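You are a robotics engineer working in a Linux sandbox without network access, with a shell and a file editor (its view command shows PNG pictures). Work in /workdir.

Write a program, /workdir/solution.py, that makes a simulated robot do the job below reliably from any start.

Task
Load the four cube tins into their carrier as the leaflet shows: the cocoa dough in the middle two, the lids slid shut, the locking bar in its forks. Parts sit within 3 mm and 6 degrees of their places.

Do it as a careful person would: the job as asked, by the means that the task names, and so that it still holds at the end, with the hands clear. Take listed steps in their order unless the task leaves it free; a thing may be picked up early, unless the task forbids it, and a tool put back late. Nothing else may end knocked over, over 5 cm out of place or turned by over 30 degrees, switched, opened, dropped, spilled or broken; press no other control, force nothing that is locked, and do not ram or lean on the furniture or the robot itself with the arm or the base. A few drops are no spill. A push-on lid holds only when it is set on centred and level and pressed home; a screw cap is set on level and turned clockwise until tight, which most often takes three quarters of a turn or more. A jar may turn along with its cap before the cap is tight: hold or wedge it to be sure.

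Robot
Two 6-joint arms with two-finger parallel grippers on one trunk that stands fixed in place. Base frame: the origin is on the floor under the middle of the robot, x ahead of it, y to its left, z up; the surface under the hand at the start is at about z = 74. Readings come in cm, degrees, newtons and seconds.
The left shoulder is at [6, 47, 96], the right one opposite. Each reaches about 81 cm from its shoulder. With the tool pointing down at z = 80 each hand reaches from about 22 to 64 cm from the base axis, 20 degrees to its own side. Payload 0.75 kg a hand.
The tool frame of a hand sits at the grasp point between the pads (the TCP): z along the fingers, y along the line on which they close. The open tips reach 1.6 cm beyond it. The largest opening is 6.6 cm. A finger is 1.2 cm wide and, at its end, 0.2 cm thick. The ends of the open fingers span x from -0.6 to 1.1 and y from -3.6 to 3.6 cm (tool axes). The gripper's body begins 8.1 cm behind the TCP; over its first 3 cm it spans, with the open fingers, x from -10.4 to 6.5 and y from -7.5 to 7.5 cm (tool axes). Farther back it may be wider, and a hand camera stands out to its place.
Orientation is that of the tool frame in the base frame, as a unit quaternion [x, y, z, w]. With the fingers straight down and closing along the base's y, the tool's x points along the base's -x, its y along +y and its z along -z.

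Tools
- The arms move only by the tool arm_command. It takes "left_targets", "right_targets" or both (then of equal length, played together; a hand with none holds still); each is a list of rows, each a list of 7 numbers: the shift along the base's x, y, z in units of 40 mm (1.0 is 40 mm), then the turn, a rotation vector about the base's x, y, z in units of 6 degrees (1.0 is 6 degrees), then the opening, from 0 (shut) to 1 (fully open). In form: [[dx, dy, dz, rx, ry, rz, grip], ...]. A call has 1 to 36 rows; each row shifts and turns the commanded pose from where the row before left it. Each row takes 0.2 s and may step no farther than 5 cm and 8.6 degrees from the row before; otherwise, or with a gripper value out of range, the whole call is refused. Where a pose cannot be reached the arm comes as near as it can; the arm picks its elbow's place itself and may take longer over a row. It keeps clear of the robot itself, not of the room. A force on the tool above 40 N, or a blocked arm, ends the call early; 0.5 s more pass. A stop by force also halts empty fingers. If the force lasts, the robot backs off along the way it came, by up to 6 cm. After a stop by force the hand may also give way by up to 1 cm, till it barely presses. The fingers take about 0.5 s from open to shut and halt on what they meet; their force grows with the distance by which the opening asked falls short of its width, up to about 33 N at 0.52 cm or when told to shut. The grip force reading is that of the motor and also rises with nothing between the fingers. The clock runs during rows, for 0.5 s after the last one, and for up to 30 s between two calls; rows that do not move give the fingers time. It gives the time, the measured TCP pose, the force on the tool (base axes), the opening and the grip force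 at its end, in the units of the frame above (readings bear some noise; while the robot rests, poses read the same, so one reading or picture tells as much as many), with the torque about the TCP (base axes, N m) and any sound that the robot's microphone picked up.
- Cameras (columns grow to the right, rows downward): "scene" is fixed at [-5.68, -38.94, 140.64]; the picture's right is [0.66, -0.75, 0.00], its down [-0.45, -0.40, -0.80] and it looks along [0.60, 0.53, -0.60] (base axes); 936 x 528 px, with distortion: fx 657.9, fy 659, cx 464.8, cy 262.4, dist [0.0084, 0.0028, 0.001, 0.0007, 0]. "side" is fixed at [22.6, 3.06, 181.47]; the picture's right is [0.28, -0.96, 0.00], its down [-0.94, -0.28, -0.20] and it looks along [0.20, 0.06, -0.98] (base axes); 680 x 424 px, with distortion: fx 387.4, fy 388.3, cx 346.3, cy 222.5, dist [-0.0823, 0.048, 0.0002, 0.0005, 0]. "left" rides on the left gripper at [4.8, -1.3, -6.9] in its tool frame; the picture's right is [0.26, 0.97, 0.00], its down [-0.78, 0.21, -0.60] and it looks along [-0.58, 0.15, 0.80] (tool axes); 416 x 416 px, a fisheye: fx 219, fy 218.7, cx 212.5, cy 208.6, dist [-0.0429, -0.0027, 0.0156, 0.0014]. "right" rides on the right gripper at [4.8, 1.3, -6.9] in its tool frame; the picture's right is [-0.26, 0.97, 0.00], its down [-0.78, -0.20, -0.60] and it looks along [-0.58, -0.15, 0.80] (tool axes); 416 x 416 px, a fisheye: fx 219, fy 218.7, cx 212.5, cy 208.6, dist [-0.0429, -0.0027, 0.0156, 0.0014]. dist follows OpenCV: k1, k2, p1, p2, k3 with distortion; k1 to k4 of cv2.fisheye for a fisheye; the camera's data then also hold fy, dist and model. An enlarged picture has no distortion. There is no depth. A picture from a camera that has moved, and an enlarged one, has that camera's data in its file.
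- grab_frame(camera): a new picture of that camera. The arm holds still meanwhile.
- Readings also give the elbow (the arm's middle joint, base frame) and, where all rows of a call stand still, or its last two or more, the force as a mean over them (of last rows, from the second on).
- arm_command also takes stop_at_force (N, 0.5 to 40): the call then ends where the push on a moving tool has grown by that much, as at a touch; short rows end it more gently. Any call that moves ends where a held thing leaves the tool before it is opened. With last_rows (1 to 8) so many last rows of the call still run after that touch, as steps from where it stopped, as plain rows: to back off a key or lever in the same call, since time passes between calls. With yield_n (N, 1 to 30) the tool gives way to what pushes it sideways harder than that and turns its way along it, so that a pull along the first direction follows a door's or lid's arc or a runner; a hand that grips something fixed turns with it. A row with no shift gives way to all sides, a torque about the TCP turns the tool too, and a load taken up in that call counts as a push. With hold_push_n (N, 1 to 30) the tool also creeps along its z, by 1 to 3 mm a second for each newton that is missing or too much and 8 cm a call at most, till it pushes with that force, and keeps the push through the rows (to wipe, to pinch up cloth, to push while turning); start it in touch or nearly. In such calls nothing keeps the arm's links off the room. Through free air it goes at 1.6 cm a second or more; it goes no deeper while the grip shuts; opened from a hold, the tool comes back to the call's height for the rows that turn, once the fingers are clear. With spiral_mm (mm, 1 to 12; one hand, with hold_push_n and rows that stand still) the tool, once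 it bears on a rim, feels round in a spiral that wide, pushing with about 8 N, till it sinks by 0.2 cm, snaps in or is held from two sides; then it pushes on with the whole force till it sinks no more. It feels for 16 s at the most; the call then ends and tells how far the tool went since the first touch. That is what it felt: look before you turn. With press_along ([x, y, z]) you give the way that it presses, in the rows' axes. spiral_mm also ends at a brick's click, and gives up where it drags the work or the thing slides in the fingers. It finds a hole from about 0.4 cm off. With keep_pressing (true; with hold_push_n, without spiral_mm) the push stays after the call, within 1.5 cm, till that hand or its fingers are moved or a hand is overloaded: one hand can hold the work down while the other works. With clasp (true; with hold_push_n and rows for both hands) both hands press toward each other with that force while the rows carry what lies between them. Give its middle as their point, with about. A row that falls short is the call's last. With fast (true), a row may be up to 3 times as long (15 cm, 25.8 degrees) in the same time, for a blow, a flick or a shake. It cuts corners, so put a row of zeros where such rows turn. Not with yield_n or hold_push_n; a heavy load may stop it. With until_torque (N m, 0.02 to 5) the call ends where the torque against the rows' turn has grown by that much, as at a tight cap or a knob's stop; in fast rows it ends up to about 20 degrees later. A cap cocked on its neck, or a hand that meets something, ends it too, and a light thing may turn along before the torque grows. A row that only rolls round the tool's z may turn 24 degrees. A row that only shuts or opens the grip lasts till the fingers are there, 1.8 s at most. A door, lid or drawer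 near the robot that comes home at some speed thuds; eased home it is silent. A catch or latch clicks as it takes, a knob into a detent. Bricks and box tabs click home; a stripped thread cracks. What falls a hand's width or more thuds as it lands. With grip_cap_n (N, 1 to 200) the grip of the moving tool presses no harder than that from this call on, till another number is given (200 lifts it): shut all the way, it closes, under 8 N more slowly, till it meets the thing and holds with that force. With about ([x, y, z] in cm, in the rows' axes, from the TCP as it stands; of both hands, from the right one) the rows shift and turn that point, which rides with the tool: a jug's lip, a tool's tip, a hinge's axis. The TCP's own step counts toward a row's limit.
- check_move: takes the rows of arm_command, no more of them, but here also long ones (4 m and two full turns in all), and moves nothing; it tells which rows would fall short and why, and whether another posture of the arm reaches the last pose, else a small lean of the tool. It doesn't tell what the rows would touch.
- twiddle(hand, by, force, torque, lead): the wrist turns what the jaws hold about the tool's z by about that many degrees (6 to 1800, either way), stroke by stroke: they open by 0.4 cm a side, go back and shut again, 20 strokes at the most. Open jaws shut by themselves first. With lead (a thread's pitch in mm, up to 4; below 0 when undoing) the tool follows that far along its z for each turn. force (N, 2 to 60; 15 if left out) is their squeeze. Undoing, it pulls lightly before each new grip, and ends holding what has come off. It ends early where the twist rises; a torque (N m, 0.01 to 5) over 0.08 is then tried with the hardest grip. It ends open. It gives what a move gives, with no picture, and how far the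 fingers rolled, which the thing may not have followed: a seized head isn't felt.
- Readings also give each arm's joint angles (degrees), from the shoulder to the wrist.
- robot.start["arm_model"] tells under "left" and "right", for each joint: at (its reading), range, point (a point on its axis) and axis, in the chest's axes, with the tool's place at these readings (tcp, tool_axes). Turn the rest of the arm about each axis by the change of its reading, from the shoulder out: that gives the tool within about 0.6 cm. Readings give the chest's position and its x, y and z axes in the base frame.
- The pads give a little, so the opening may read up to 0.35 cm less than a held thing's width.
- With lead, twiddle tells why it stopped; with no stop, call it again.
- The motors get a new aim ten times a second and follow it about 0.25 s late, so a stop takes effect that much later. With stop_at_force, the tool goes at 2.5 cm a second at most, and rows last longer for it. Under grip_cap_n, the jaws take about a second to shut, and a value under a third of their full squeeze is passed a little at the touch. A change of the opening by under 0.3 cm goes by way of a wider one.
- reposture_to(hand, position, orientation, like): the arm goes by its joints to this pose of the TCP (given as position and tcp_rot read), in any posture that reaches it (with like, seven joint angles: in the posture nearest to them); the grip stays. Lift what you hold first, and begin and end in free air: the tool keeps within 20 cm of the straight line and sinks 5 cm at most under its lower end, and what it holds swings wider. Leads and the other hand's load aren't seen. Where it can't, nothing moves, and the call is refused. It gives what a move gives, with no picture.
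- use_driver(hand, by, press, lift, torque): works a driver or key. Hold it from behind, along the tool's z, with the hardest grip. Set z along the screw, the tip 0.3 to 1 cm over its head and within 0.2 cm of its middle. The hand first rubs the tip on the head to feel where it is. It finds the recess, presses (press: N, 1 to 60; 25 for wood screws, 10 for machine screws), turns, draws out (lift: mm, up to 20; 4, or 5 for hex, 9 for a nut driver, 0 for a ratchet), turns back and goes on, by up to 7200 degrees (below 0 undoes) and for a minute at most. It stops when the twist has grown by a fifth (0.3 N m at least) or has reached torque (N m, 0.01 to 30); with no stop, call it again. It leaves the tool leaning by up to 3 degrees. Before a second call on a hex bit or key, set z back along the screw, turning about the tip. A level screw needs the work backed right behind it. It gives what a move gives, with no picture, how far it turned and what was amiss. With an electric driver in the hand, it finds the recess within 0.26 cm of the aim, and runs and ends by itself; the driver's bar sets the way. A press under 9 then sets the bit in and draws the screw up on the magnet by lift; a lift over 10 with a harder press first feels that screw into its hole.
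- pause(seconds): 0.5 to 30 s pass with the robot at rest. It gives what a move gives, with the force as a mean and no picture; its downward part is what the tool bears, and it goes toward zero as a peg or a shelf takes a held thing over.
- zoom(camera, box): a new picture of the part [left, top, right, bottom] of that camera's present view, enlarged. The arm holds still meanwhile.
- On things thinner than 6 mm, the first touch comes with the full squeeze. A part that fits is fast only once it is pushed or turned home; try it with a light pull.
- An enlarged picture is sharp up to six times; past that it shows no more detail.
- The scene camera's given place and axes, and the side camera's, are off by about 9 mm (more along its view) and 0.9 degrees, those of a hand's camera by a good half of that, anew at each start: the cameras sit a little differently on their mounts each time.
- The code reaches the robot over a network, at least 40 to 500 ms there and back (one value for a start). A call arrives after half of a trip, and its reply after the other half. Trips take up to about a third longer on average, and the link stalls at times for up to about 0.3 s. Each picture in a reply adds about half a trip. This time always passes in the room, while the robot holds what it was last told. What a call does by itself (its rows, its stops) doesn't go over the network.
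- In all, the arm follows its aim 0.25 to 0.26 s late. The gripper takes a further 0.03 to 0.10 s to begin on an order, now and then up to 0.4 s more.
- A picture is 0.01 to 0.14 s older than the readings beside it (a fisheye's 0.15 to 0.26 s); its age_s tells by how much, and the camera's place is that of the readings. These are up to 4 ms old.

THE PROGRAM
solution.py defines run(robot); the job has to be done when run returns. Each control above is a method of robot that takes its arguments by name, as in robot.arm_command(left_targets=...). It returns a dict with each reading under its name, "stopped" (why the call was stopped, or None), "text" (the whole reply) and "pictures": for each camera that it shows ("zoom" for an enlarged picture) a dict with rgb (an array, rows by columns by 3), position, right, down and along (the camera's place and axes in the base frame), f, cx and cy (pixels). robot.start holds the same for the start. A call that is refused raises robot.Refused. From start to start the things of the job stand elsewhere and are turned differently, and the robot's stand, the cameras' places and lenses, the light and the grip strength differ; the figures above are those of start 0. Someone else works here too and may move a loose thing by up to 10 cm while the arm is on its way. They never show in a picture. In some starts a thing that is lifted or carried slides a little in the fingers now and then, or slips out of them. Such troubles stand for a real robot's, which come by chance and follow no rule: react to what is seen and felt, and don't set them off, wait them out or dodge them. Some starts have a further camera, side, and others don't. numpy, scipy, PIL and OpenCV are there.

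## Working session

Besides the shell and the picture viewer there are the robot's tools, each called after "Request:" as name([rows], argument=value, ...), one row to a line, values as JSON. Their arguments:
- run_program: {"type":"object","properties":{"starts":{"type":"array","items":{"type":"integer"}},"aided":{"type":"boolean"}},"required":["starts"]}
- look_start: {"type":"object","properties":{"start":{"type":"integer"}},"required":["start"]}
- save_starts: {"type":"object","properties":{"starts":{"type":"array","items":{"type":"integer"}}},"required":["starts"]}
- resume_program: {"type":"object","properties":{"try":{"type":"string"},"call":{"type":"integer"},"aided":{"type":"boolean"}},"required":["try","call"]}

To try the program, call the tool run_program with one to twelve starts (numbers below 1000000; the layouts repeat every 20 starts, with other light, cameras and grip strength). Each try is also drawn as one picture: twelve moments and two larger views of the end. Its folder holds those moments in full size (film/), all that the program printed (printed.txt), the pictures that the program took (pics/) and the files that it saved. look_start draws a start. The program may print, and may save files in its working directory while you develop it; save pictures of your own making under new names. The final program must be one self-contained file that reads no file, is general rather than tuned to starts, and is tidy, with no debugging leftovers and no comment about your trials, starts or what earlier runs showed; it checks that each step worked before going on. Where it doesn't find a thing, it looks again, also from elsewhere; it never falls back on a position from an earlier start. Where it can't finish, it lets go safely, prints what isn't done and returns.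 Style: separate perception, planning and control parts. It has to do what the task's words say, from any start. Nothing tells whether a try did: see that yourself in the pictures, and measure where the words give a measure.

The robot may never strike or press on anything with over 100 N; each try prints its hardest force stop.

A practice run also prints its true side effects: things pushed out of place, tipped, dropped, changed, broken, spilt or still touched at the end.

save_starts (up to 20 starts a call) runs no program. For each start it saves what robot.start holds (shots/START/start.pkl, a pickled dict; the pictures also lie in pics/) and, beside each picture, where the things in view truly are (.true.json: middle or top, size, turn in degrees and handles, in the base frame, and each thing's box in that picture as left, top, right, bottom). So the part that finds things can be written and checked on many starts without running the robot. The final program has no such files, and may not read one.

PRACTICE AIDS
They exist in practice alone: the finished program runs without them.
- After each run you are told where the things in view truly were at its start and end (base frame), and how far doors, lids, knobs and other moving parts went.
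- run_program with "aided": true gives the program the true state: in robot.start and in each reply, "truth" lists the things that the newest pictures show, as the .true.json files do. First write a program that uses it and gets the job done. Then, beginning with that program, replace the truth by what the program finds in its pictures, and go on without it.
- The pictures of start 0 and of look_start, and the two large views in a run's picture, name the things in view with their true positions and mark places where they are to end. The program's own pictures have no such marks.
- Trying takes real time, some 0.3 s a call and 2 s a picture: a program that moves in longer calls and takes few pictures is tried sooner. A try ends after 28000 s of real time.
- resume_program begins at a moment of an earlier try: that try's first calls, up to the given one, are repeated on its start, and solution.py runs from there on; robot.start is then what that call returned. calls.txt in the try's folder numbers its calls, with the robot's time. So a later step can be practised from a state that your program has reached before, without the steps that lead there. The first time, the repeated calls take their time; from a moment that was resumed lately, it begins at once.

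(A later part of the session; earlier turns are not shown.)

```bash
cd /workdir && cat src/b1_shape.py src/b3_sight.py
```

```text
# ============================================================================
# Perception: shapes made of convex solids, and their fit to a picture's edges
# ============================================================================

def box(xs, ys, zs):
    return np.array(list(itertools.product(xs, ys, zs)), float)


def square_ring(profile, centre=(0, 0)):
    """Four mitred walls; profile lists (half width, height) round the wall's section."""
    wall = np.array([[half, side * half, z] for half, z in profile for side in (-1, 1)])
    return [wall @ rot_z(90 * k).T + [*centre, 0] for k in range(4)]


def mirrored(*solids):
    return [np.asarray(solid, float) * [1, side, 1] for solid in solids for side in (1, -1)]


class Shape:
    """A union of convex solids, with its edges cut into short pieces.

    worth weighs the pieces by their places. Of a rounded shape only the outline is looked for.
    """

    def __init__(self, solids, piece=0.8, worth=lambda middles: np.ones(len(middles)), rounded=False):
        hulls = [ConvexHull(solid) for solid in solids]
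        planes = [np.unique(hull.equations.round(6), axis=0) for hull in hulls]
        self.planes = np.vstack(planes)
        self.starts = np.cumsum([0] + [len(p) for p in planes[:-1]])
        self.solids, self.corners = solids, np.vstack(solids)
        self.bounds = np.array([(np.min(solid, 0), np.max(solid, 0)) for solid in solids])
        pieces = [p for hull in hulls for p in self._pieces(hull, piece)]
        middles, halves, faces = (np.array(column) for column in zip(*pieces))
        around = np.radians(np.arange(5, 360, 10))[None, :, None]
        ring = np.cos(around) * faces[:, None, 0] + np.sin(around) * np.cross(unit(halves), faces[:, 0])[:, None]
        buried = (self.distance(middles[:, None] + 0.01 * ring) < 0).mean(1)
        smooth = (faces[:, 0] * faces[:, 1]).sum(1) > 0.93
        real = np.where(smooth, buried < 0.55, (np.abs(buried - 0.5) > 0.05) & (buried < 0.9))
        real &= np.isin(np.arange(len(real)), np.unique(middles.round(2), axis=0, return_index=True)[1])
        real &= worth(middles) > 0
        self.middles, self.halves, self.faces, self.smooth = middles[real], halves[real], faces[real], smooth[real]
        self.worth = worth(self.middles)
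        self.smooth |= rounded

    @staticmethod
    def _pieces(hull, piece):
        for i, neighbours in enumerate(hull.neighbors):
            for k, j in enumerate(neighbours):
                normals = hull.equations[[i, j], :3]
                a, b = hull.points[np.delete(hull.simplices[i], k)]
                length = np.linalg.norm(b - a)
                if j < i or normals[0] @ normals[1] > 0.9999 or length < 0.35:
                    continue
                count = max(1, round(length / piece))
                for share in (np.arange(count) + 0.5) / count:
                    yield a + share * (b - a), (b - a) / count / 2, normals

    def distance(self, points):
        """Rough signed distance of points from the shape."""
        heights = points @ self.planes[:, :3].T + self.planes[:, 3]
        return np.maximum.reduceat(heights, self.starts, axis=-1).min(-1)

    def hides(self, points, eye, margin=-0.004):
        """Which points the shape hides from the eye."""
        near = points @ self.planes[:, :3].T + self.planes[:, 3] - margin
        far = self.planes[:, :3] @ eye + self.planes[:, 3] - margin
        crossing = near / np.where(np.abs(near - far) < 1e-9, 1e-9, near - far)
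        enter = np.where(near > 0, np.where(far > 0, 2.0, crossing), 0.0)
        leave = np.where((near <= 0) & (far > 0), crossing, 1.0)
        return (np.maximum.reduceat(enter, self.starts, axis=1) < np.minimum.reduceat(leave, self.starts, axis=1)).any(1)

    def visible(self, eye):
        """Which edge pieces show from the eye, and which are outlines."""
        facing = np.einsum("nkd,nd->nk", self.faces, eye - self.middles) > 0
        outline = facing[:, 0] != facing[:, 1]
        shown = np.where(self.smooth, outline, facing.any(1))
        shown[shown] = ~self.hides(self.middles[shown], eye)
        return shown, outline

    def joined(self, other, frame):
        """This shape with another one fixed to it."""
        whole, turn = copy.copy(self), frame[:3, :3].T
        added = dict(planes=other.planes @ inverse(frame), starts=other.starts + len(self.planes),
                     middles=apply(frame, other.middles), halves=other.halves @ turn, faces=other.faces @ turn,
                     smooth=other.smooth, worth=other.worth)
        for name, values in added.items():
            setattr(whole, name, np.concatenate([getattr(self, name), values]))
        return whole


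def screened(points, screens):
    """Which points of the camera's frame lie behind any of the posed shapes."""
    hidden = np.zeros(len(points), bool)
    for shape, frame in screens:
        back = inverse(frame)
        hidden |= shape.hides(apply(back, points), back[:3, 3], margin=0.02)
    return hidden


class Edges:
    """The picture's edges near the edge pieces of a shape, as posed in the camera's frame."""

    PEAKS = 6

    def __init__(self, view, shape, in_camera, reach, screens=()):
        self.view = view
        shown, outline = shape.visible(inverse(in_camera)[:3, 3])
        points = apply(in_camera, shape.middles)
        shown[shown] = ~screened(points[shown], screens)
        centres = view.project(points)
        halves = view.project(apply(in_camera, shape.middles + shape.halves)) - centres
        shown &= view.shows(centres) & (points[:, 2] > 1) & (np.linalg.norm(halves, axis=1) > 0.8)
        self.index = np.flatnonzero(shown)
        self.points, self.outline = shape.middles[shown], outline[shown]
        self.centres, halves = centres[shown], halves[shown]
        self.normals = unit(halves[:, ::-1] * [1, -1])
        self.weights = np.minimum(np.linalg.norm(halves, axis=1) / 4, 1) * np.where(self.outline, 1.0, 0.6) * shape.worth[shown]
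        self.offsets = np.zeros((len(self.points), self.PEAKS))
        self.strengths = np.zeros_like(self.offsets)
        if len(self.points):
            self._find_peaks(halves, int(np.ceil(reach)) + 2)

    def _find_peaks(self, halves, reach):
        across = np.arange(-reach, reach + 1.0)
        along = np.linspace(-0.8, 0.8, 7)
        spots = (self.centres[:, None, None] + across[None, :, None, None] * self.normals[:, None, None]
                 + along[None, None, :, None] * halves[:, None, None])
        strips = self.view.sample(self.view.tones, spots.reshape(len(spots), -1, 2)).reshape(*spots.shape[:3], 3)
        slopes = (strips[:, 2:] - strips[:, :-2]) / 2
        response = np.linalg.norm(slopes.mean(2), axis=-1)
        low, middle, high = response[:, :-2], response[:, 1:-1], response[:, 2:]
        peaks = np.where((middle >= low) & (middle > high), middle, 0)
        places = across[2:-2] + np.clip(0.5 * (low - high) / np.minimum(low - 2 * middle + high, -1e-9), -0.5, 0.5)
        nearby = ndimage.maximum_filter1d(middle, 7, axis=1)
        peaks = peaks ** 2 / (peaks ** 2 + EDGE_CONTRAST ** 2) * peaks / (nearby + 1e-9)
        best = np.argsort(-peaks * np.exp(-(places / reach) ** 2), axis=1)[:, :self.PEAKS]
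        self.offsets = np.take_along_axis(places, best, 1)
        self.strengths = np.take_along_axis(peaks, best, 1)

    def slide(self, in_camera, points=None):
        """How far (pixels) each piece has moved across itself at another pose."""
        pixels = self.view.project(apply(in_camera, self.points if points is None else points))
        return ((pixels - self.centres) * self.normals).sum(1)

    def match(self, slide, blur):
        """For each piece: its miss (pixels), the trust in it, and its support."""
        misses = self.offsets - slide[:, None]
        likely = self.strengths * np.exp(-0.5 * (misses / blur) ** 2)
        total = likely.sum(1)
        return (likely * misses).sum(1) / (total + 1e-9), self.weights * total / (total + 0.15), likely.max(1)

    def evidence(self):
        """The length of the picture's edges that the pieces explain, beyond what chance would; neighbours share it."""
        borne = self.match(np.zeros(len(self.points)), 1.5)[2]
        crowd = np.exp(-((self.centres[:, None] - self.centres) ** 2).sum(2) / 18).sum(1)
        return ((borne - 0.35) * self.weights / crowd).sum()

    def support(self, in_camera, blur):
        return (self.match(self.slide(in_camera), blur)[2] * self.weights).sum() / (self.weights.sum() + 2)


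EDGE_CONTRAST = 0.035


def nudge(values):
    return pose(values[:3], rotvec(values[3:]))


def nudged(frame, about, values):
    """The frame, shifted along and turned about level axes of its own heading through one of its points."""
    level = pose(apply(frame, about), rot_z(yaw_of(frame)))
    return level @ nudge(values) @ inverse(level) @ frame


def fit(shape, looks, spread, reach, start=None, finest=1.0):
    """Adjust some values till the shape lies on the edges of one or more pictures.

    Each look is (view, place, screens): place turns the values into the shape's pose in that camera's frame, and
    screens may hide it. spread is the expected size of each value, reach the first search width (pixels).
    Gives the values and the share of the edges that the pictures bear out.
    """
    spread = np.asarray(spread, float)
    values = np.zeros(len(spread)) if start is None else np.array(start, float)
    steps = 0.01 * np.eye(len(values))
    blur = max(reach / 2, finest)
    while True:
        found = [(Edges(view, shape, place(values), 2.5 * blur, screens), place) for view, place, screens in looks]
        if min(len(edges.points) for edges, _ in found) < 6:
            return values, 0.0
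        slopes = [np.stack([edges.slide(place(values + step)) / 0.01 for step in steps], 1) for edges, place in found]
        change = np.zeros(len(values))
        for _ in range(6):
            stiffness, pull = np.diag(2 / spread ** 2), -2 * (values + change) / spread ** 2
            for (edges, _), slope in zip(found, slopes):
                miss, trust, _ = edges.match(slope @ change, blur)
                weighted = slope.T * trust / blur ** 2
                stiffness, pull = stiffness + weighted @ slope, pull + weighted @ miss
            change += np.linalg.solve(stiffness, pull)
        values = values + change
        if blur <= finest:
            return values, float(np.mean([edges.support(place(values), 1.2 * finest) for edges, place in found]))
        blur = max(blur * 0.6, finest)


def search(shape, looks, spread, draws=1500, rivals=4):
    """Like fit, but from anywhere within the spread: the best of many drawn values are refined."""
    spread = np.asarray(spread, float)
    rest = np.zeros(len(spread))
    found = []
    for view, place, screens in looks:
        edges = Edges(view, shape, place(rest), 3, screens)
        if len(edges.points) < 6:
            return rest, 0.0
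        slopes = np.stack([edges.slide(place(step)) / 0.01 for step in 0.01 * np.diag(spread)], 1)
        reach = int(np.clip(2.2 * np.median(np.linalg.norm(slopes, axis=1)), 6, 45))
        found.append((Edges(view, shape, place(rest), reach, screens), slopes, reach))
    chance = np.random.default_rng(0)
    best = rest[None]
    for width in (1.0, 0.4, 0.15):
        drawn = best[np.arange(draws) % len(best)] + width * chance.normal(size=(draws, len(rest)))
        score = -0.004 * (drawn ** 2).sum(1)
        for edges, slopes, reach in found:
            misses = edges.offsets[:, None] - np.arange(-2 * reach, 2 * reach + 1)[None, :, None]
            table = (edges.strengths[:, None] * np.exp(-0.5 * (misses / max(1.5, width * reach / 8)) ** 2)).max(2)
            slides = np.clip(np.rint(slopes @ drawn.T).astype(int) + 2 * reach, 0, 4 * reach)
            score += edges.weights @ np.take_along_axis(table, slides, 1) / edges.weights.sum() / len(found)
        ranked = drawn[np.argsort(-score)[:300]]
        best = ranked[distinct(ranked @ found[0][1].T, 2.5, 30)]
    starts = [rest, *(best[:rivals] * spread)]
    sharp = max((fit(shape, looks, spread, 5, start) for start in starts),
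                key=lambda result: result[1] - 0.003 * ((result[0] / spread) ** 2).sum())
    broad = fit(shape, looks, spread, 7, sharp[0])
    return broad if broad[1] > sharp[1] - 0.03 else sharp


def distinct(rows, gap, most):
    """Indices of the first rows that differ from one another by more than the gap."""
    kept = [0]
    for i, row in enumerate(rows):
        if len(kept) < most and ((rows[kept] - row) ** 2).mean(1).min() > gap ** 2:
            kept.append(i)
    return kept


# ----------------------------------------------------------------------------
# Finding parts in a picture
# ----------------------------------------------------------------------------

Fix = namedtuple("Fix", "kind frame error support shown")
Spread = namedtuple("Spread", "x y yaw lean height", defaults=[0.5, 0.5, 3.0, 0.7, 0.3])
SURE = 0.55


def camera_mount(view, reading, width):
    """The hand camera's true pose in the tool frame, from the outlines of the fingers."""
    tips = Shape([finger_solid(side, 2.0) + [0, side * width / 2, 0] for side in (1, -1)], 0.4,
                 lambda middles: middles[:, 2] > -1.2, rounded=True)
    shadow = copy.copy(view)
    dark = np.clip(view.rgb.max(2, keepdims=True), 45, 70).repeat(3, 2).astype(np.float32)
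    shadow.tones = np.log(cv2.GaussianBlur(dark, (0, 0), 0.7))
    spread = [0.3, 0.3, 0.5, 0.4, 0.4, 0.4]

    def place(values):
        return nudge(values) @ inverse(view.frame) @ reading

    rough = [fit(tips, [(shadow, place, ())], spread, 40, [0, 0, depth, 0, 0, 0], 2.0)[0] for depth in (-0.8, 0, 0.8)]
    values, support = max((fit(tips, [(view, place, ())], spread, 4, start) for start in rough), key=lambda r: r[1])
    return inverse(place(values)), support


class Sight:
    """A hand camera's picture, with the hand's reading, the reading's likely error, and what blocks the view."""

    CELL = 0.15

    def __init__(self, view, hand):
        self.view, self.mount, self.motors, self.reading = view, hand.mount, hand.motors, hand.reading
        self.error, self.tied = hand.usual_error, False
        self.screens = [(shape, inverse(self.mount) @ frame) for shape, frame in hand.fingers()]

    @property
    def tool(self):
        return offset(self.reading, self.error)

    def camera(self, error=None):
        return offset(self.reading, self.error if error is None else error) @ self.mount

    def tie(self, fix, frame):
        """Correct the hand's pose so that a part that was found comes to lie at the frame."""
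        self.error = difference(frame @ inverse(fix.frame) @ offset(self.reading, fix.error), self.reading)
        self.tied = True

    def locate(self, kind, guess, spread=Spread(), others=(), wide=True):
        """Fit a part that stands near the guess; the hand's height and lean are corrected along with it."""
        def state(values):
            return (nudged(guess, kind.middle, [values[0], values[1], 0, 0, 0, values[2]]),
                    self.error + [0, 0, values[3], values[4], values[5], 0])

        def place(values):
            frame, error = state(values)
            return inverse(self.camera(error)) @ frame

        yaw = 0.01 if kind in ROLLS and lean_of(guess) < 45 else spread.yaw
        spreads = [spread.x, spread.y, yaw, spread.height, spread.lean, spread.lean]
        looks = [(self.view, place, self.screens + self.nearby(others))]
        values, support = search(kind.shape, looks, spreads) if wide else fit(kind.shape, looks, spreads, 6)
        return Fix(kind, *state(values), support * self.tint_match(kind, place(values), looks[0][2]),
                   self.share_shown(kind, place(values), looks[0][2]))

    def grasped(self, kind, hold, others=()):
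        """Where a part lies in the tool frame, the support for that, and whether it has slid from the given hold."""
        def place(values):
            return inverse(self.mount) @ pose(PINCH) @ nudge(values) @ pose(-PINCH) @ hold

        looks = [(self.view, place, self.screens[:2] + self.nearby(others))]
        still = fit(kind.shape, looks, [0.15, 0.1, 0.15] + ([0.1] * 3 if kind in ROLLS else [0.7, 1.0, 0.7]), 6)
        slid = max((fit(kind.shape, looks, [0.5, 0.15, 0.5, 2, 25, 2], 14, [0, 0, 0.2, 0, swing, 0])
                    for swing in range(-30, 31, 10)), key=lambda result: result[1])
        values, support = slid if slid[1] > still[1] + 0.09 else still
        return self.mount @ place(values), support * self.tint_match(kind, place(values), looks[0][2]), values is slid[0]

    def share_shown(self, kind, in_camera, screens):
        points = apply(in_camera, kind.shape.middles[kind.shape.visible(inverse(in_camera)[:3, 3])[0]])
        return (self.view.shows(self.view.project(points)) & ~screened(points, screens)).mean()

    def uncovered(self, screens):
        """A mask of the picture without the outlines of the posed shapes."""
        clear = np.ones((self.view.height, self.view.width), np.float32)
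        for shape, frame in screens:
            for solid in shape.solids:
                cv2.fillConvexPoly(clear, cv2.convexHull(self.view.project(apply(frame, solid)).astype(np.int32)), 0)
        return cv2.erode(clear, np.ones((5, 5)))

    def bareness(self, points, parts):
        """For a grid of points on the table: 3 wood, 2 something else, 1 behind one of the parts, 0 not shown."""
        pixels = self.view.project(apply(inverse(self.camera()), points))
        shown = self.view.shows(pixels) & (self.view.sample(self.uncovered(self.screens), pixels) > 0.5)
        tones = self.view.sample(self.view.tones, pixels)
        shown &= (tones.max(2) > np.log(115)) & (pixels[..., 1] < 0.6 * self.view.height)
        red = tones[..., 0] - tones[..., 1]
        wood = (red > np.percentile(red[shown], 60) - 0.07) & (np.abs(self.view.sample(self.view.yellow, pixels)) < 0.12)
        behind = self.view.sample(cv2.erode(self.uncovered(self.nearby(parts)), np.ones((7, 7))), pixels) < 0.5
        return shown * np.where(behind, 1, 2 + wood)

    def stain(self, kind, points, parts):
        """For a grid of points: 1 where the kind's tint shows though none of the parts is there, -1 where it does not."""
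        pixels = self.view.project(apply(inverse(self.camera()), points))
        shown = self.view.shows(pixels) * self.view.sample(self.uncovered(self.screens), pixels)
        vacant = self.view.sample(self.uncovered(self.nearby(part for part in parts if part.kind.tint)), pixels)
        tinted = kind.tint * self.view.sample(self.view.yellow, pixels) > 0.12
        return shown * vacant * np.where(tinted, 1.0, -1.0)

    def has_spiral(self, frame):
        """Whether the picture shows the ridges of a roll's top round the frame's origin."""
        disc = [rot_z(angle) @ [radius, 0, 0] for angle in range(0, 360, 20) for radius in np.linspace(0.2, 1.0, 9)]
        pixels = self.view.project(apply(inverse(self.camera()) @ frame, disc))
        return self.view.sample(self.view.tones, pixels[None])[0].std(0).max() > 0.09

    def nearby(self, parts):
        return [(part.kind.shape, inverse(self.camera()) @ part.frame) for part in parts]

    def tint_match(self, kind, in_camera, screens):
        """1 where the picture has the part's tint, falling to 0 where it has another."""
        corners = kind.shape.middles
        points = apply(in_camera, 0.7 * corners + 0.3 * corners.mean(0))
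        pixels = self.view.project(points)
        shown = self.view.shows(pixels) & ~screened(points, screens)
        if not kind.tint or not shown.any():
            return 1.0
        yellow = self.view.sample(self.view.yellow, pixels[None, shown])[0]
        glare = self.view.sample(self.view.rgb, pixels[None, shown])[0, :, 1] > 240
        return float(np.clip(2 * ((kind.tint * yellow > 0.09) | (glare & (kind.tint * yellow > 0))).mean(), 0, 1))

    def find(self, kind, centre, radius, yaw=0.0, swing=180.0, most=5, lean=0.7, others=()):
        """The parts of a kind that stand within the radius of a point, the surest first."""
        fixes, spread = [], Spread(0.5 + lean / 3, 0.5 + lean / 3, 3.0, lean)
        for guess in self._spots(kind, centre, radius, yaw, min(swing, kind.period / 2), most, others):
            turns = [turn for turn in kind.turns if abs(wrap(yaw_of(guess) + turn - yaw)) <= swing + 1]
            fixes.append(max((self.locate(kind, guess @ pose(rotation=rot_z(turn)), spread, others, lean > 1)
                              for turn in turns), key=lambda fix: fix.support))
        return sorted(fixes, key=lambda fix: -fix.support)

    def _plan_view(self, kind, centre, cells, others):
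        """The picture as from above at the level of the kind's outline: edge bearings, what shows, and tint."""
        steps = self.CELL * np.arange(-cells, cells + 1)
        grid = np.stack(np.meshgrid(steps, steps, [kind.level], indexing="ij"), -1)[:, :, 0] + centre
        pixels = self.view.project(apply(inverse(self.camera()), grid))
        taller = [part for part in others if part.frame[2, 3] + part.kind.level > centre[2] + kind.level]
        shown = self.view.shows(pixels) * self.view.sample(self.uncovered(self.screens + self.nearby(taller)), pixels)
        dx, dy = np.gradient(self.view.sample(self.view.tones, pixels), axis=(0, 1))
        power = (dx * dx + dy * dy).sum(2) + EDGE_CONTRAST ** 2
        tinted = np.clip(kind.tint * self.view.sample(self.view.yellow, pixels) / 0.08 - 1, -1, 1)
        layers = np.dstack([(dy * dy - dx * dx).sum(2) / power, -2 * (dx * dy).sum(2) / power, np.ones_like(power), tinted])
        return cv2.GaussianBlur((layers * shown[..., None]).astype(np.float32), (0, 0), 1.0)

    def _spots(self, kind, centre, radius, yaw, swing, most, others):
        """Poses at which the plan view looks like the kind's outline."""
        reach, size = int(radius / self.CELL), int(kind.radius / self.CELL) + 2
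        plan = self._plan_view(kind, centre, reach + size, others)
        count = int(np.radians(swing) * kind.radius / 0.45 + 0.9)
        yaws = yaw + swing * np.arange(-count, count + 1) / max(count, 1)
        scores = []
        for angle in yaws:
            cells = np.rint(kind.outline @ rot_z(angle)[:2, :2].T / self.CELL).astype(np.int32) + size
            doubled = 2 * (kind.bearings + np.radians(angle))
            stencil = np.zeros((2 * size + 1, 2 * size + 1, 4), np.float32)
            marks = np.stack([np.cos(doubled), np.sin(doubled), np.full(len(cells), -0.2), np.zeros(len(cells))], 1)
            np.add.at(stencil, tuple(cells.T), marks / len(cells))
            inside = cv2.fillConvexPoly(np.zeros(stencil.shape[:2], np.float32), cv2.convexHull(cells[:, ::-1].copy()), 1)
            stencil[..., 3] = 0.15 * abs(kind.tint) * inside / inside.sum()
            scores.append(cv2.matchTemplate(plan, stencil, cv2.TM_CCORR))
        score, turn = np.max(scores, 0), yaws[np.argmax(scores, 0)]
        peaks = np.argwhere((score == ndimage.maximum_filter(score, 21)) & (score > (0.25 if kind.tint else 0.05)))
        peaks = sorted(map(tuple, peaks), key=lambda cell: -score[cell])[:most]
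        return [pose(centre + self.CELL * np.array([i - reach, j - reach, 0]), rot_z(turn[i, j])) for i, j in peaks]


def gauge(part, spread, sights, others, quick=False):
    """Fit a part to pictures whose cameras' places are known; gives its pose and the support for it."""
    def frame_of(values):
        return nudged(part.frame, part.kind.middle, values)

    looks = [(sight.view, lambda values, back=inverse(sight.camera()): back @ frame_of(values),
              sight.screens + sight.nearby(others)) for sight in sights]
    shape = part.kind.shape
    values, support = fit(shape, looks, spread, 14, finest=1.5) if quick else search(shape, looks, spread)
    return frame_of(values), support * sights[0].tint_match(part.kind, looks[0][1](values), looks[0][2])


def make_out(kind, points, yaw, sights, others):
    """The pose of a part that may lie any way up at one of the points, and the support for it."""
    def evidence(result):
        frame, support = result
        if kind in ROLLS and kind.pitch_of(frame) == 90 and sights[-1].has_spiral(pose(apply(frame, kind.middle) + kind.middle)):
            support *= 0.7
        edges = [Edges(sight.view, kind.shape, inverse(sight.camera()) @ frame, 3, sight.screens + sight.nearby(others))
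                 for sight in sights]
        return max(0.0, support - 0.2) * sum(found.evidence() for found in edges)

    if kind is BAR:
        turns = [rot_z(yaw) @ rot_x(rise) @ rot_y(pitch) for pitch in kind.lies for rise in (-9, 0, 9)]
        spread = np.array([0.8, 1.5, 0.5, 5, 0.5, 4])
    else:
        turns = [rot_z(turn) @ rot_y(pitch) for pitch, period in kind.lies.items() for turn in range(0, period, 30)]
        spread = np.array([1.2, 1.2, 0.4, 12, 12, 15])
    starts = [kind.resting(point, height, turn) for point in points for turn in turns
              for height in {TABLE_Z + TRAY_FLOOR, *(ground(point[None], others, margin)[0] for margin in (0, 2.5))}]
    rough = sorted((gauge(Part(kind, start), spread, sights, others, True) for start in starts), key=evidence)
    frame, support = max((gauge(Part(kind, frame), 0.4 * spread, sights, others) for frame, _ in rough[-8:]), key=evidence)
    if kind in ROLLS:
        ends = [frame, frame @ pose([0, 0, ROLL_HEIGHT], rot_x(180))]
        sight, end = max(itertools.product(sights, (0, 1)),
                         key=lambda view: unit(apply(inverse(ends[view[1]]), view[0].camera()[:3, 3]) - 2 * kind.middle)[2])
        frame = ends[end if sight.has_spiral(ends[end] @ pose([0, 0, ROLL_HEIGHT])) else 1 - end]
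    return frame, support
```

```bash
cd /workdir && cat src/b4_survey.py src/c_plan.py
```

```text
# ----------------------------------------------------------------------------
# The whole table, from several pictures
# ----------------------------------------------------------------------------

STOCK = {TIN: 4, PLAIN: 2, COCOA: 2, LID: 4, BAR: 1}
TABLE_CELL = 0.5
TABLE_GRID = np.stack(np.meshgrid(np.arange(24, 80, TABLE_CELL), np.arange(-32, 76, TABLE_CELL), [TABLE_Z],
                                  indexing="ij"), -1)[:, :, 0]


class World:
    """What is known of the table: the carrier, the parts in it, the loose parts, and where the wood is bare.

    gone holds the last known poses of parts that are no longer seen there.
    """

    def __init__(self):
        self.carrier = None
        self.loaded, self.loose, self.gone = [], [], []
        self.room = None

    def parts(self, *but):
        return [part for part in [self.carrier, *self.loaded, *self.loose] if part not in but]

    def assembly(self):
        """The carrier with the tins and lids in it, as one thing to look for."""
        shape = CARRIER.shape
        for part in self.loaded:
            if part.kind in (TIN, LID) and part.sound:
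                shape = shape.joined(part.kind.shape, inverse(self.carrier.frame) @ part.frame)
        level = POCKET_TOP if len(self.loaded) < 3 else POCKETS[0][2, 3] + TIN_HEIGHT
        return Kind(CARRIER.name, shape, level, 0, 180, (0, 180))

    def around(self, part, *but):
        """The parts that may hide some of this one, save those that count as one with it."""
        return [other for other in self.parts(part, *but) if not (other.root is part and other.sound)
                and abreast(other.middle, part.middle) < other.kind.radius + part.kind.radius + 5]

    def spare(self, kind):
        """The loose parts of a kind that may be taken next: one that has fallen comes first, as it may be in the way."""
        parts = [part for part in self.loose if part.kind is kind]
        return [part for part in parts if not part.sound] or parts

    def upright(self, kind):
        return [part for part in self.spare(kind) if kind.pitch_of(part.frame) == 0]

    def locate(self, sight, part, spread, *but):
        return sight.locate(self.assembly() if part is self.carrier else part.kind, part.frame, spread, self.around(part, *but))

    def fit_in(self, part, base, seat):
        along = apply(inverse(base.frame @ seat), part.middle)[0] * (part.kind is LID)
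        part.base, part.local, part.seat, part.sound = base, shifted(seat, [along, 0, 0]), seat, False
        self.loose.remove(part)
        self.loaded.append(part)

    def take_out(self, part):
        part.put(part.frame)
        self.loaded.remove(part)
        self.loose.append(part)

    def measure(self, part, spread, sights):
        """How far a part that has been put in lies from its seat, in the seat's axes; None if it is not seen."""
        frame, support = gauge(part, spread, sights, self.around(part))
        if support < 0.5:
            return None
        part.put(frame, part.base)
        return difference(part.local, part.seat)

    def missing(self):
        known = [part.kind for part in self.loaded + self.loose]
        return [kind for kind, count in STOCK.items() if known.count(kind) < count]

    def spot_carrier(self, sights):
        """The pictures of one hand that show the carrier, each with its fix. The hand's lean need not be known."""
        assembly = self.assembly()
        fixes = [sight.locate(assembly, self.carrier.frame, Spread(1.5, 1.5, 3.0, 1.5)) for sight in sights if self.carrier]
        if not any(fix.support > 1.15 * SURE and fix.shown > 0.7 for fix in fixes):
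            for sight in sights:
                fixes += sight.find(assembly, self.carrier.frame[:3, 3] if self.carrier else below(sight), 22, 0, 30, 3, 3.0)
        best = max(fixes, key=lambda fix: fix.support * (3 + fix.shown), default=None)
        if best is None or best.support < SURE:
            return []
        seen = []
        for sight in sights:
            sight.error = best.error
            fix = max([sight.locate(assembly, best.frame, Spread(1.5, 1.5, 2.0, 1.1)),
                       *sight.find(assembly, best.frame[:3, 3], 3.5, yaw_of(best.frame), 3, 1, 1.1)], key=lambda fix: fix.support)
            if fix.support > 0.88 * best.support and fix.shown > 0.3:
                seen.append((sight, fix))
        return seen

    def anchor(self, sights):
        """Place the carrier so that the hand's path as seen from it matches the path as read, and tie the pictures to it."""
        seen = self.spot_carrier(sights)
        while len(seen) > 1:
            read = np.array([sight.tool[:2, 3] for sight, _ in seen]) @ [1, 1j]
            local = np.array([(inverse(fix.frame) @ sight.tool)[:2, 3] for sight, fix in seen]) @ [1, 1j]
            turn = np.angle(np.vdot(local - local.mean(), read - read.mean()))
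            origins = read - local * np.exp(1j * turn)
            misses = np.abs(origins - origins.mean())
            if misses.max() < 0.9:
                self.carrier = self.carrier or Part(CARRIER, None)
                self.carrier.put(pose([origins.mean().real, origins.mean().imag, TABLE_Z], rot_z(np.degrees(turn))))
                return self.align(seen)
            del seen[misses.argmax()]
        return False

    def align(self, seen):
        for sight, fix in seen:
            sight.tie(fix, self.carrier.frame)
        return bool(seen)

    def find_upright(self, sights):
        """Find the loose parts that stand upright. Tall ones come first, since what they cover cannot be another part."""
        self.loose = []
        for kind in self.missing():
            rivals = []
            for sight in sights:
                rivals += sight.find(kind, below(sight) + [0, 0, TRAY_FLOOR * (kind in ROLLS)], 20, 0, 180,
                                     STOCK[kind] + 1, 0.3, self.parts())
            if kind is BAR:
                self.map_room(sights)
                rivals = [self.cross_check(fix, sights) for fix in rivals if fix.support > 0.8 * SURE and self.stands_free(fix)]
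            for fix in sorted(rivals, key=lambda fix: -fix.support * (0.5 + fix.shown)):
                alone = all(apart(fix.frame, part.frame)[0] > 3 for part in self.loose + self.loaded)
                if fix.support > SURE and fix.shown > 0.6 and alone and kind in self.missing():
                    self.loose.append(Part(kind, fix.frame))

    def take_stock(self, sights):
        """Keep the loose parts that still stand where they stood. For the others, give guesses worth a closer look."""
        def among(part, parts):
            return part.sound and any(other.sound and other.kind is part.kind and abreast(part.middle, other.middle) < 2.5
                                      for other in parts)

        former = self.loose + self.gone
        self.find_upright(sights)
        new = [part for part in self.loose if former and not among(part, former)]
        self.loose = [part for part in self.loose if part not in new]
        self.gone = [part for part in former if part.kind in self.missing() and not among(part, self.loose)]
        blots = [Part(kind, pose(blot)) for kind in self.missing() if kind.tint for blot in self.blots(kind, sights)[:2]]
        return new + blots[:1] + self.gone + blots[1:]

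    def blots(self, kind, sights):
        """Points at which the pictures have the kind's tint though no known part is there, the clearest first."""
        grid = TABLE_GRID + [0, 0, 2.0]
        votes = np.array([sight.stain(kind, grid, self.parts()) for sight in sights])
        score = ndimage.gaussian_filter((votes.sum(0) / (np.abs(votes).sum(0) + 0.5)).clip(0), 0.7 * kind.radius / TABLE_CELL)
        peaks = (score == ndimage.maximum_filter(score, 9)) & (score > 0.15)
        return grid[peaks][np.argsort(-score[peaks])]

    def add_stray(self, guess, sights):
        """Make out a part near the guess in close pictures, and take it into the stock."""
        kind, yaw = guess.kind, yaw_of(guess.frame)
        if kind is BAR:
            points = guess.middle + box([-2, 0, 2], [-3, -1.5, 0, 1.5, 3], [0]) @ rot_z(yaw).T
        else:
            points = [guess.middle] + [blot for blot in self.blots(kind, sights) if abreast(blot, guess.middle) < 5][:2]
        frame, support = make_out(kind, points, yaw, sights, self.around(guess))
        part, pitch = Part(kind, frame, False), kind.pitch_of(frame)
        level = kind.resting(part.middle, TABLE_Z + TRAY_FLOOR / 2 * (kind in ROLLS), rot_z(yaw_of(frame)) @ rot_y(pitch))
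        if abs(level[2, 3] - frame[2, 3]) < 0.7 and apart(level, frame)[1] < (1.8 if kind is BAR else 5):
            part = Part(kind, level, pitch == 0)
        if support > 0.5 and all(abreast(part.middle, other.middle) > 2.5 for other in self.parts() if other.kind is kind):
            self.loose.append(part)

    def map_room(self, sights):
        votes = np.array([sight.bareness(TABLE_GRID, self.parts()) for sight in sights])
        covered = ground(TABLE_GRID.reshape(-1, 3), [self.carrier], 0.8).reshape(votes.shape[1:]) > TABLE_Z
        bare = covered | (votes.any(0) & (2 * (votes == 3).sum(0) >= (votes == 2).sum(0)))
        self.room = TABLE_CELL * ndimage.distance_transform_edt(np.pad(ndimage.median_filter(bare, 5)[1:-1, 1:-1], 1))

    def room_at(self, points):
        """How far the points are from anything on the table that is not a part of the job."""
        return ndimage.map_coordinates(self.room, ((points - TABLE_GRID[0, 0])[:, :2] / TABLE_CELL).T, order=1)

    def stands_free(self, fix):
        points = apply(fix.frame, fix.kind.shape.middles)
        return np.median(self.room_at(points)) > 0.9 and np.median(ground(points, self.parts(), 0.4)) <= TABLE_Z

    def cross_check(self, fix, sights):
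        """Fit a part anew to all the pictures that show most of it."""
        def frame_of(values):
            return fix.frame @ pose([values[0], values[1], 0], rot_z(values[2]))

        looks = [(sight.view, lambda values, sight=sight: inverse(sight.camera()) @ frame_of(values),
                  sight.screens + sight.nearby(self.parts())) for sight in sights]
        shares = [sight.share_shown(fix.kind, look[1](np.zeros(3)), look[2]) for sight, look in zip(sights, looks)]
        looks = [look for look, share in zip(looks, shares) if share >= 0.7 * max(shares)]
        values, support = search(fix.kind.shape, looks, [0.3, 1.5, 1.0], rivals=2)
        return fix._replace(frame=frame_of(values), support=support, shown=max(shares))


def below(sight):
    """The middle of the stretch of table that a survey picture shows."""
    return np.r_[sight.reading[:2, 3] + [3, 0], TABLE_Z]


# ============================================================================
# Planning: clearances, grasps and free places. A choice is None where nothing will do.
# ============================================================================

Grasp = namedtuple("Grasp", "tool opening width depth tipping", defaults=[np.eye(4)])
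ROLL_RELEASE = 2 * ROLL_RADIUS + 0.5
ROLL_LANDING = (0, 0, -2.9)  # a roll that lands leaning comes to rest over this point of its axis
OVER_ROLL = (0.7, -0.7, 6.0)  # from a roll's top to where the camera sees into the tin
TIN_RELEASE = 2 * RIM_HALF + 0.5


def headroom(points, parts, margin):
    return (points[:, 2] - ground(points, parts, margin)).min()


def lattice(xs, ys, zs, step=1.5):
    return box(*(np.linspace(low, high, int(abs(high - low) / step) + 2) for low, high in (xs, ys, zs)))


def finger_points(width):
    rings = [finger_solid(1, depth)[4:] for depth in (-1.6, -1.3, -1.0, -0.7, -0.4, 0, 0.5, 1, 2, 3, 4, 5.5)]
    return np.vstack(mirrored(np.vstack(rings) + [0, width / 2, 0]))


def hand_points(width):
    """Points on the hand in the tool frame: fingers, their slides, the rail, the camera and the block opposite."""
    slides = mirrored(lattice([-1.8, 1.8], [width / 2 + 1, width / 2 + 4.2], [-8, -6.5]))
    return np.vstack([finger_points(width), *slides, lattice([-2.4, 2.4], [-7.5, 7.5], [-11.5, -8.8]),
                      lattice([3.6, 6.5], [-2.6, 2.6], [-9, -6.6]), lattice([-12, -5], [-3, 3], [-15, -9.5], 3)])


def tool_at(tip, rotation):
    return pose(tip - rotation @ TIP, rotation)


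def slope(angle):
    return np.tan(np.radians(angle))


def tin_grasp(side, tilt):
    """Across the rim, from outside; slanting fingers take it higher up, so as to pass over the forks."""
    depth = np.interp(tilt, [25, 45], [1.5, 0.95])
    tool = tool_at([-0.3, 0, TIN_HEIGHT - depth], tool_rotation(0, tilt))
    return Grasp(pose(rotation=rot_z(side)) @ tool, FULL_WIDTH, 2 * RIM_HALF, depth + 0.5)


def roll_grasp(heading, tilt):
    """By the top only, since the fingers have little room in a tin."""
    tool = tool_at([0.2 * slope(tilt), 0, ROLL_HEIGHT - 0.95], tool_rotation(0, tilt))
    return Grasp(pose(rotation=rot_z(heading)) @ tool, 5.2, 2 * ROLL_RADIUS, 1.4)


def fingertips_on(point, rotation):
    """The tool pose in which the shut fingers bear on the point with their lowest edge."""
    return pose(point - rotation @ finger_solid(1, 0)[1], rotation)


def lid_grasp(side, tilt):
    """By the tab: by its two edges from behind (side 0), or by its faces, which turns the lid square to the fingers."""
    height = LID_TOP + 0.3 + 0.48 * np.sin(np.radians(abs(tilt)))
    tool = tool_at([0.1 + 0.6 * slope(tilt), 0, height], tool_rotation(0, tilt))
    frame = pose([TAB_X, 0, 0], rot_z(side)) @ tool
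    if side == 0:
        return Grasp(frame, 5.0, 2 * TAB_HALF, 1.7)
    return Grasp(frame, 3.2, 0.26, 1.7, pose([TAB_X, 0, 0], rot_z(wrap(side, 90))) @ pose([-TAB_X, 0, 0]))


def bar_grasp(side, tilt, lean=0.0):
    """By the middle of its faces. Leaning fingers reach farther; the bar then tips to lie flat in them."""
    opening = 2.6
    rotation = rot_y(-lean) @ tool_rotation(side, tilt)
    lowest = apply(tool_at(np.zeros(3), rotation), finger_points(opening))[:, 2].min()
    tip = np.array([0, 0, np.interp(lean, [0, 10], [0.65, 0.1]) - lowest])
    return Grasp(tool_at(tip, rotation), opening, 0.6, 1.6, pose(tip, rot_y(-lean)) @ pose(-tip))


def round_grasps(kind):
    """Grasps from all round, for a part that lies any way up."""
    for side, tilt in itertools.product((0, 180), range(-180, 180, 8)):
        rotation = tool_rotation(side, tilt)
        along = rotation[:, 2]
        if kind in ROLLS:
            for turn in range(0, 180, 45):
                yield Grasp(pose(rotation=rot_z(turn)) @ tool_at(kind.middle + 0.3 * along, rotation), 5.2, 2 * ROLL_RADIUS, 2.6)
        elif kind is TIN:
            tool = tool_at(kind.middle + along * (2.0 - 2.7 / np.abs(along).max()), rotation)
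            for turn in (0, 90):
                yield Grasp(pose(rotation=rot_z(turn)) @ tool, FULL_WIDTH, 5.7, 2.4)
        else:
            deepest = apply(tool_at(np.zeros(3), rotation), finger_points(0))[:, 2].max()
            for skirt in (-3.05, 3.05) if along[2] > 0.45 else ():
                yield Grasp(tool_at([-0.5, skirt, LID_SKIRT - deepest], rotation), 2.8, 0.5, 1.4)
            rotation = rot_x(90) @ rotation
            if along[0] < -0.7:
                yield Grasp(tool_at([LID_HALF - 1.7, 0, LID_TOP - 0.1], rotation), 3.2, 0.24, 2.2)


def can_grasp(arm, frame, grasp, others):
    tool = frame @ grasp.tool
    return arm.reaches(tool) and headroom(apply(tool, hand_points(grasp.opening)), others, 0.15) > 0.1


def carrier_grasp(tilt):
    """By the walls between the two middle pockets."""
    return Grasp(tool_at([0.2, 0, CARRIER_FLOOR + 0.65], tool_rotation(0, tilt)), 4.0, 1.8, 1.6)


def choose_carrier_place(arm, world):
    """A free place near by from which the carrier's far pocket is easier to reach, and the grasp; or None."""
    def stretch(frame):
        return max(0.0, 3.0 - arm.kinematics.spare_reach(frame @ POCKETS[0] @ tin_grasp(0, 30).tool))

    carrier = world.carrier
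    places = [offset(carrier.frame, np.r_[x, y, 0, 0, 0, turn]) for x in range(-4, 1) for y in range(4)
              for turn in range(-15, 1, 3) if np.hypot(x, y) < 4.2 and (turn == 0 or yaw_of(carrier.frame) + turn > -9)]
    places.sort(key=lambda place: stretch(place) + np.dot(apart(place, carrier.frame), [0.2, 0.04]))
    grasps = (grasp for grasp in map(carrier_grasp, range(21, 58, 3)) if can_grasp(arm, carrier.frame, grasp, world.parts(carrier)))
    for grasp, place in itertools.product(itertools.islice(grasps, 1), places):
        if stretch(place) < stretch(carrier.frame) - 1.3 and is_free(world, carrier, place, 1.0):
            return grasp, place
    return None


def choose_tin(arm, world, pocket):
    """The tin and the grasp with the least tilt that also reaches the pocket; near tins first."""
    tins = sorted(world.upright(TIN), key=lambda tin: tin.frame[0, 3])
    for turned, tilt, tin, side in itertools.product((45, 100), range(15, 61, 3), tins, (0, 90, -90, 180)):
        if (abs(wrap(yaw_of(tin.frame) + side)) <= turned and arm.reaches(pocket @ tin_grasp(0, tilt).tool)
                and can_grasp(arm, tin.frame, tin_grasp(side, tilt), world.parts(tin))):
            tin.put(tin.frame @ pose(rotation=rot_z(side)))
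            return tin, tin_grasp(0, tilt)
    return None


def clear_of(tool, width, *parts):
    """The tool pose, raised as far as fingers of that width need to stay off the parts."""
    return raised(tool, max(0.0, 0.15 - headroom(apply(tool, finger_points(width)), parts, 0.1)))


def choose_roll(arm, world, kind, tin):
    """The roll and grasp, and the heading at the tin that lets it be lowered farthest."""
    seat = tin.frame @ ROLL_SEAT
    options = [(clear_of(tool, ROLL_RELEASE, tin)[2, 3] - tool[2, 3] + 0.004 * tilt + 0.002 * abs(heading), heading, tilt)
               for heading in range(-60, 1, 15) for tilt in range(6, 55, 3)
               for tool in [seat @ roll_grasp(heading, tilt).tool] if arm.reaches(tool, 2.5)]
    rolls = sorted(world.upright(kind), key=lambda roll: -roll.frame[1, 3])
    for (_, heading, tilt), roll, turn in itertools.product(sorted(options), rolls, (-20, -45, 0, -70, 20, -95)):
        frame = roll.frame @ pose(rotation=rot_z(turn - heading - yaw_of(roll.frame)))
        if can_grasp(arm, frame, roll_grasp(heading, tilt), world.parts(roll)):
            roll.put(frame)
            return roll, roll_grasp(heading, tilt)
    return None


def sliding_grasps(arm, tin):
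    """The grasps with which a lid can be slid home on the tin, the least tilted first."""
    grasps = [lid_grasp(0, tilt) for tilt in range(15, 49, 3)]
    return [grasp for grasp in grasps if arm.reaches(tin.frame @ pose([0.4, 0, 0]) @ LID_SHUT @ grasp.tool)]


def choose_lid(arm, world, tin):
    """A lid that the arm can slide onto the tin as it lies, and the grasp."""
    for grasp, lid in itertools.product(sliding_grasps(arm, tin), world.upright(LID)):
        if can_grasp(arm, lid.frame, grasp, world.parts(lid)):
            return lid, grasp
    return None


def is_free(world, part, frame, gap):
    points = apply(frame, part.kind.shape.middles[::3])
    return world.room_at(points).min() > gap and ground(points, world.parts(part), gap).max() <= TABLE_Z


def turning_ways(arm, kind, frame, pitch, others):
    """The grasps that bring a part from the frame to the pitch, each with the pitch at which to let go; the easiest first."""
    ways = []
    for grasp in round_grasps(kind):
        tilt = 180 - lean_of(frame @ grasp.tool)
        if tilt < 56 and abs((frame @ grasp.tool)[2, 1]) < 0.35 and can_grasp(arm, frame, grasp, others):
            for lean in range(-72, 73, 12) if kind is LID and pitch == 0 else range(-24, 25, 8):
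                tool = kind.resting(np.zeros(3), TABLE_Z, rot_y(pitch + lean)) @ grasp.tool
                if lean_of(tool) > 126 and headroom(apply(tool, hand_points(grasp.opening)), [], 0) > 0.25:
                    ways.append((np.linalg.norm([tilt, 180 - lean_of(tool), 1.3 * lean, 60 * tool[2, 1]]), grasp, pitch + lean))
    return [way[1:] for way in sorted(ways, key=lambda way: way[0])]


def free_spots(arm, world, part):
    """Points of the table within the arm's easy reach that have room round them, the roomiest and nearest first."""
    spots = TABLE_GRID[::5, ::5].reshape(-1, 3)
    spots = spots[np.abs(np.linalg.norm((spots - arm.kinematics.shoulder)[:, :2], axis=1) - 43) < 13]
    spots = spots[np.argsort(np.linalg.norm(spots - part.middle, axis=1))]
    return np.vstack([spots[(world.room_at(spots) > gap - 1) & (ground(spots, world.parts(part), gap) <= TABLE_Z)][:40:4]
                      for gap in (8, 6.5, 5)])


def choose_turn(hands, world, part):
    """The hand, the grasp and the pose to let go in, for a part that cannot be used as it lies.

    It is turned as near to upright as will go in one step; failing that, it is moved to where it can be turned.
    """
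    kind, others, spots = part.kind, world.parts(part), free_spots(hands[0], world, part)
    pitches = list(kind.lies)
    *better, present = pitches[:pitches.index(kind.pitch_of(part.frame)) + 1]
    spins = range(0, 360, max(kind.period, 45)) if present == 180 else [0]
    for pitch, hand, spin in itertools.product([*better, present], hands, spins):
        frame = part.frame @ pose(rotation=rot_z(spin))
        ways = turning_ways(hand, kind, frame, pitch, others)[:12]
        for (grasp, release), spot, yaw in itertools.product(ways, spots, range(0, 360, 30)):
            place = kind.resting(spot, TABLE_Z, rot_z(yaw) @ rot_y(release))
            if hand.faces(place @ grasp.tool) and can_grasp(hand, place, grasp, others):
                if pitch == 0 or pitch in better or turning_ways(hands[0], kind, place, better[-1], others):
                    part.put(frame)
                    return hand, grasp, place
    return None


def choose_parking(hand, world):
    """Where the load can be put back: where it came from, else in a free place."""
    part, grasp = hand.load, Grasp(inverse(hand.hold), hand.width + 1, hand.width, 0)
    places = (part.kind.resting(spot, TABLE_Z, rot_z(turn) @ hand.picked_at[:3, :3])
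              for spot in free_spots(hand, world, part) for turn in (0, 20, -20, 40, 60))
    for place in itertools.chain([hand.picked_at], (place for place in places if is_free(world, part, place, 1.0))):
        if can_grasp(hand, raised(place, 0.4), grasp, world.parts(part)):
            return place
    return hand.picked_at


def choose_relay(giver, taker, world, tin):
    """A lid, the giver's grasp, and a free place to which it can bring the lid for the taker."""
    lids = sorted(world.upright(LID), key=lambda lid: np.linalg.norm(lid.frame[:3, 3] - taker.kinematics.shoulder))
    places = [pose([x, y, TABLE_Z], rot_z(yaw)) for x in range(30, 56, 2) for y in range(-14, 14, 2)
              for yaw in (-15, -30, -45)]
    grasps = [lid_grasp(side, tilt) for sides in ((90, 0, -90), (65, -65, 115, -115)) for tilt in range(10, 46, 5) for side in sides]
    for taking, lid in itertools.product(sliding_grasps(taker, tin), lids):
        others = world.parts(lid)
        free = [place for place in places if taker.reaches(place @ taking.tool, 3.0) and is_free(world, lid, place, 1.5)]
        free.sort(key=lambda place: np.dot(apart(place, lid.frame), [1, 0.05]))
        for grasp in grasps:
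            if can_grasp(giver, lid.frame, grasp, others):
                for place in free:
                    if can_grasp(giver, place @ inverse(grasp.tipping), grasp, others) and can_grasp(taker, place, taking, others):
                        return lid, grasp, place
    return None


def choose_bar_grasp(arm, world, bar):
    """The most upright grasp of the bar as it stands: its tilt and lean."""
    for lean, tilt in itertools.product(range(0, 43, 2), range(15, 46, 5)):
        if can_grasp(arm, bar.frame, bar_grasp(-90, tilt, lean), world.parts(bar)):
            return tilt, lean
    raise Setback("the bar is out of reach")


def bar_waits_well(arm, world, bar, place, tilt=15, margin=0.0):
    """Whether upright fingers can take the bar from the place once the carrier is full."""
    grasp = bar_grasp(-90, tilt)
    lids = [Part(LID, world.carrier.frame @ pocket @ LID_SHUT) for pocket in POCKETS]
    points = apply(place @ grasp.tool, hand_points(grasp.opening))
    return arm.reaches(place @ grasp.tool, 2.0 + margin) and headroom(points, world.parts(bar) + lids, 0.2 + margin) > 0.1


def choose_bar_place(arm, world, bar, tilt):
    """A free place where the bar can wait."""
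    places = [pose([x, y, TABLE_Z], rot_z(yaw)) for x in range(32, 66) for y in range(22, 70) for yaw in range(-20, 76, 5)]
    places.sort(key=lambda place: np.linalg.norm(place[:2, 3] - bar.frame[:2, 3]) + 0.2 * abs(yaw_of(place)))
    for gap, place in itertools.product((1.8, 1.2), places):
        if is_free(world, bar, place, gap) and all(bar_waits_well(arm, world, bar, place, t, 0.8) for t in (15, tilt)):
            return place
    raise Setback("there is no room to set the bar down")


def lies_in(part, seat):
    """Whether a part is so far into its seat that it need not be lifted again."""
    bounds = {TIN: [0.5, 0.5, 0.4], LID: [4.5, 0.6, 0.4], BAR: [0.6, 1.0, 0.6]}.get(part.kind, [1.5, 1.5, 1.5])
    return (np.abs(apply(inverse(seat), part.middle) - part.kind.middle) < bounds).all()


def sits_right(kind, miss):
    """Whether a measured miss is within the job's bounds, with room for the measuring's error."""
    across, up, turn = {TIN: (0.3, 0.25, 4), LID: (0.2, 0.25, 4), BAR: (0.45, 0.45, 4)}.get(kind, (0.19, 0.3, 4))
    return np.linalg.norm(miss[:2]) < across and miss[2] < up and np.linalg.norm(miss[3:]) < turn


def bar_between(ends):
    """The bar's pose relative to its seat, from how far its right and left end lie from their places."""
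    across, _, up = np.degrees((ends[1] - ends[0]) / (2 * BAR_HALF))
    return pose(ends.mean(0), rot_z(-across) @ rot_x(up))
```

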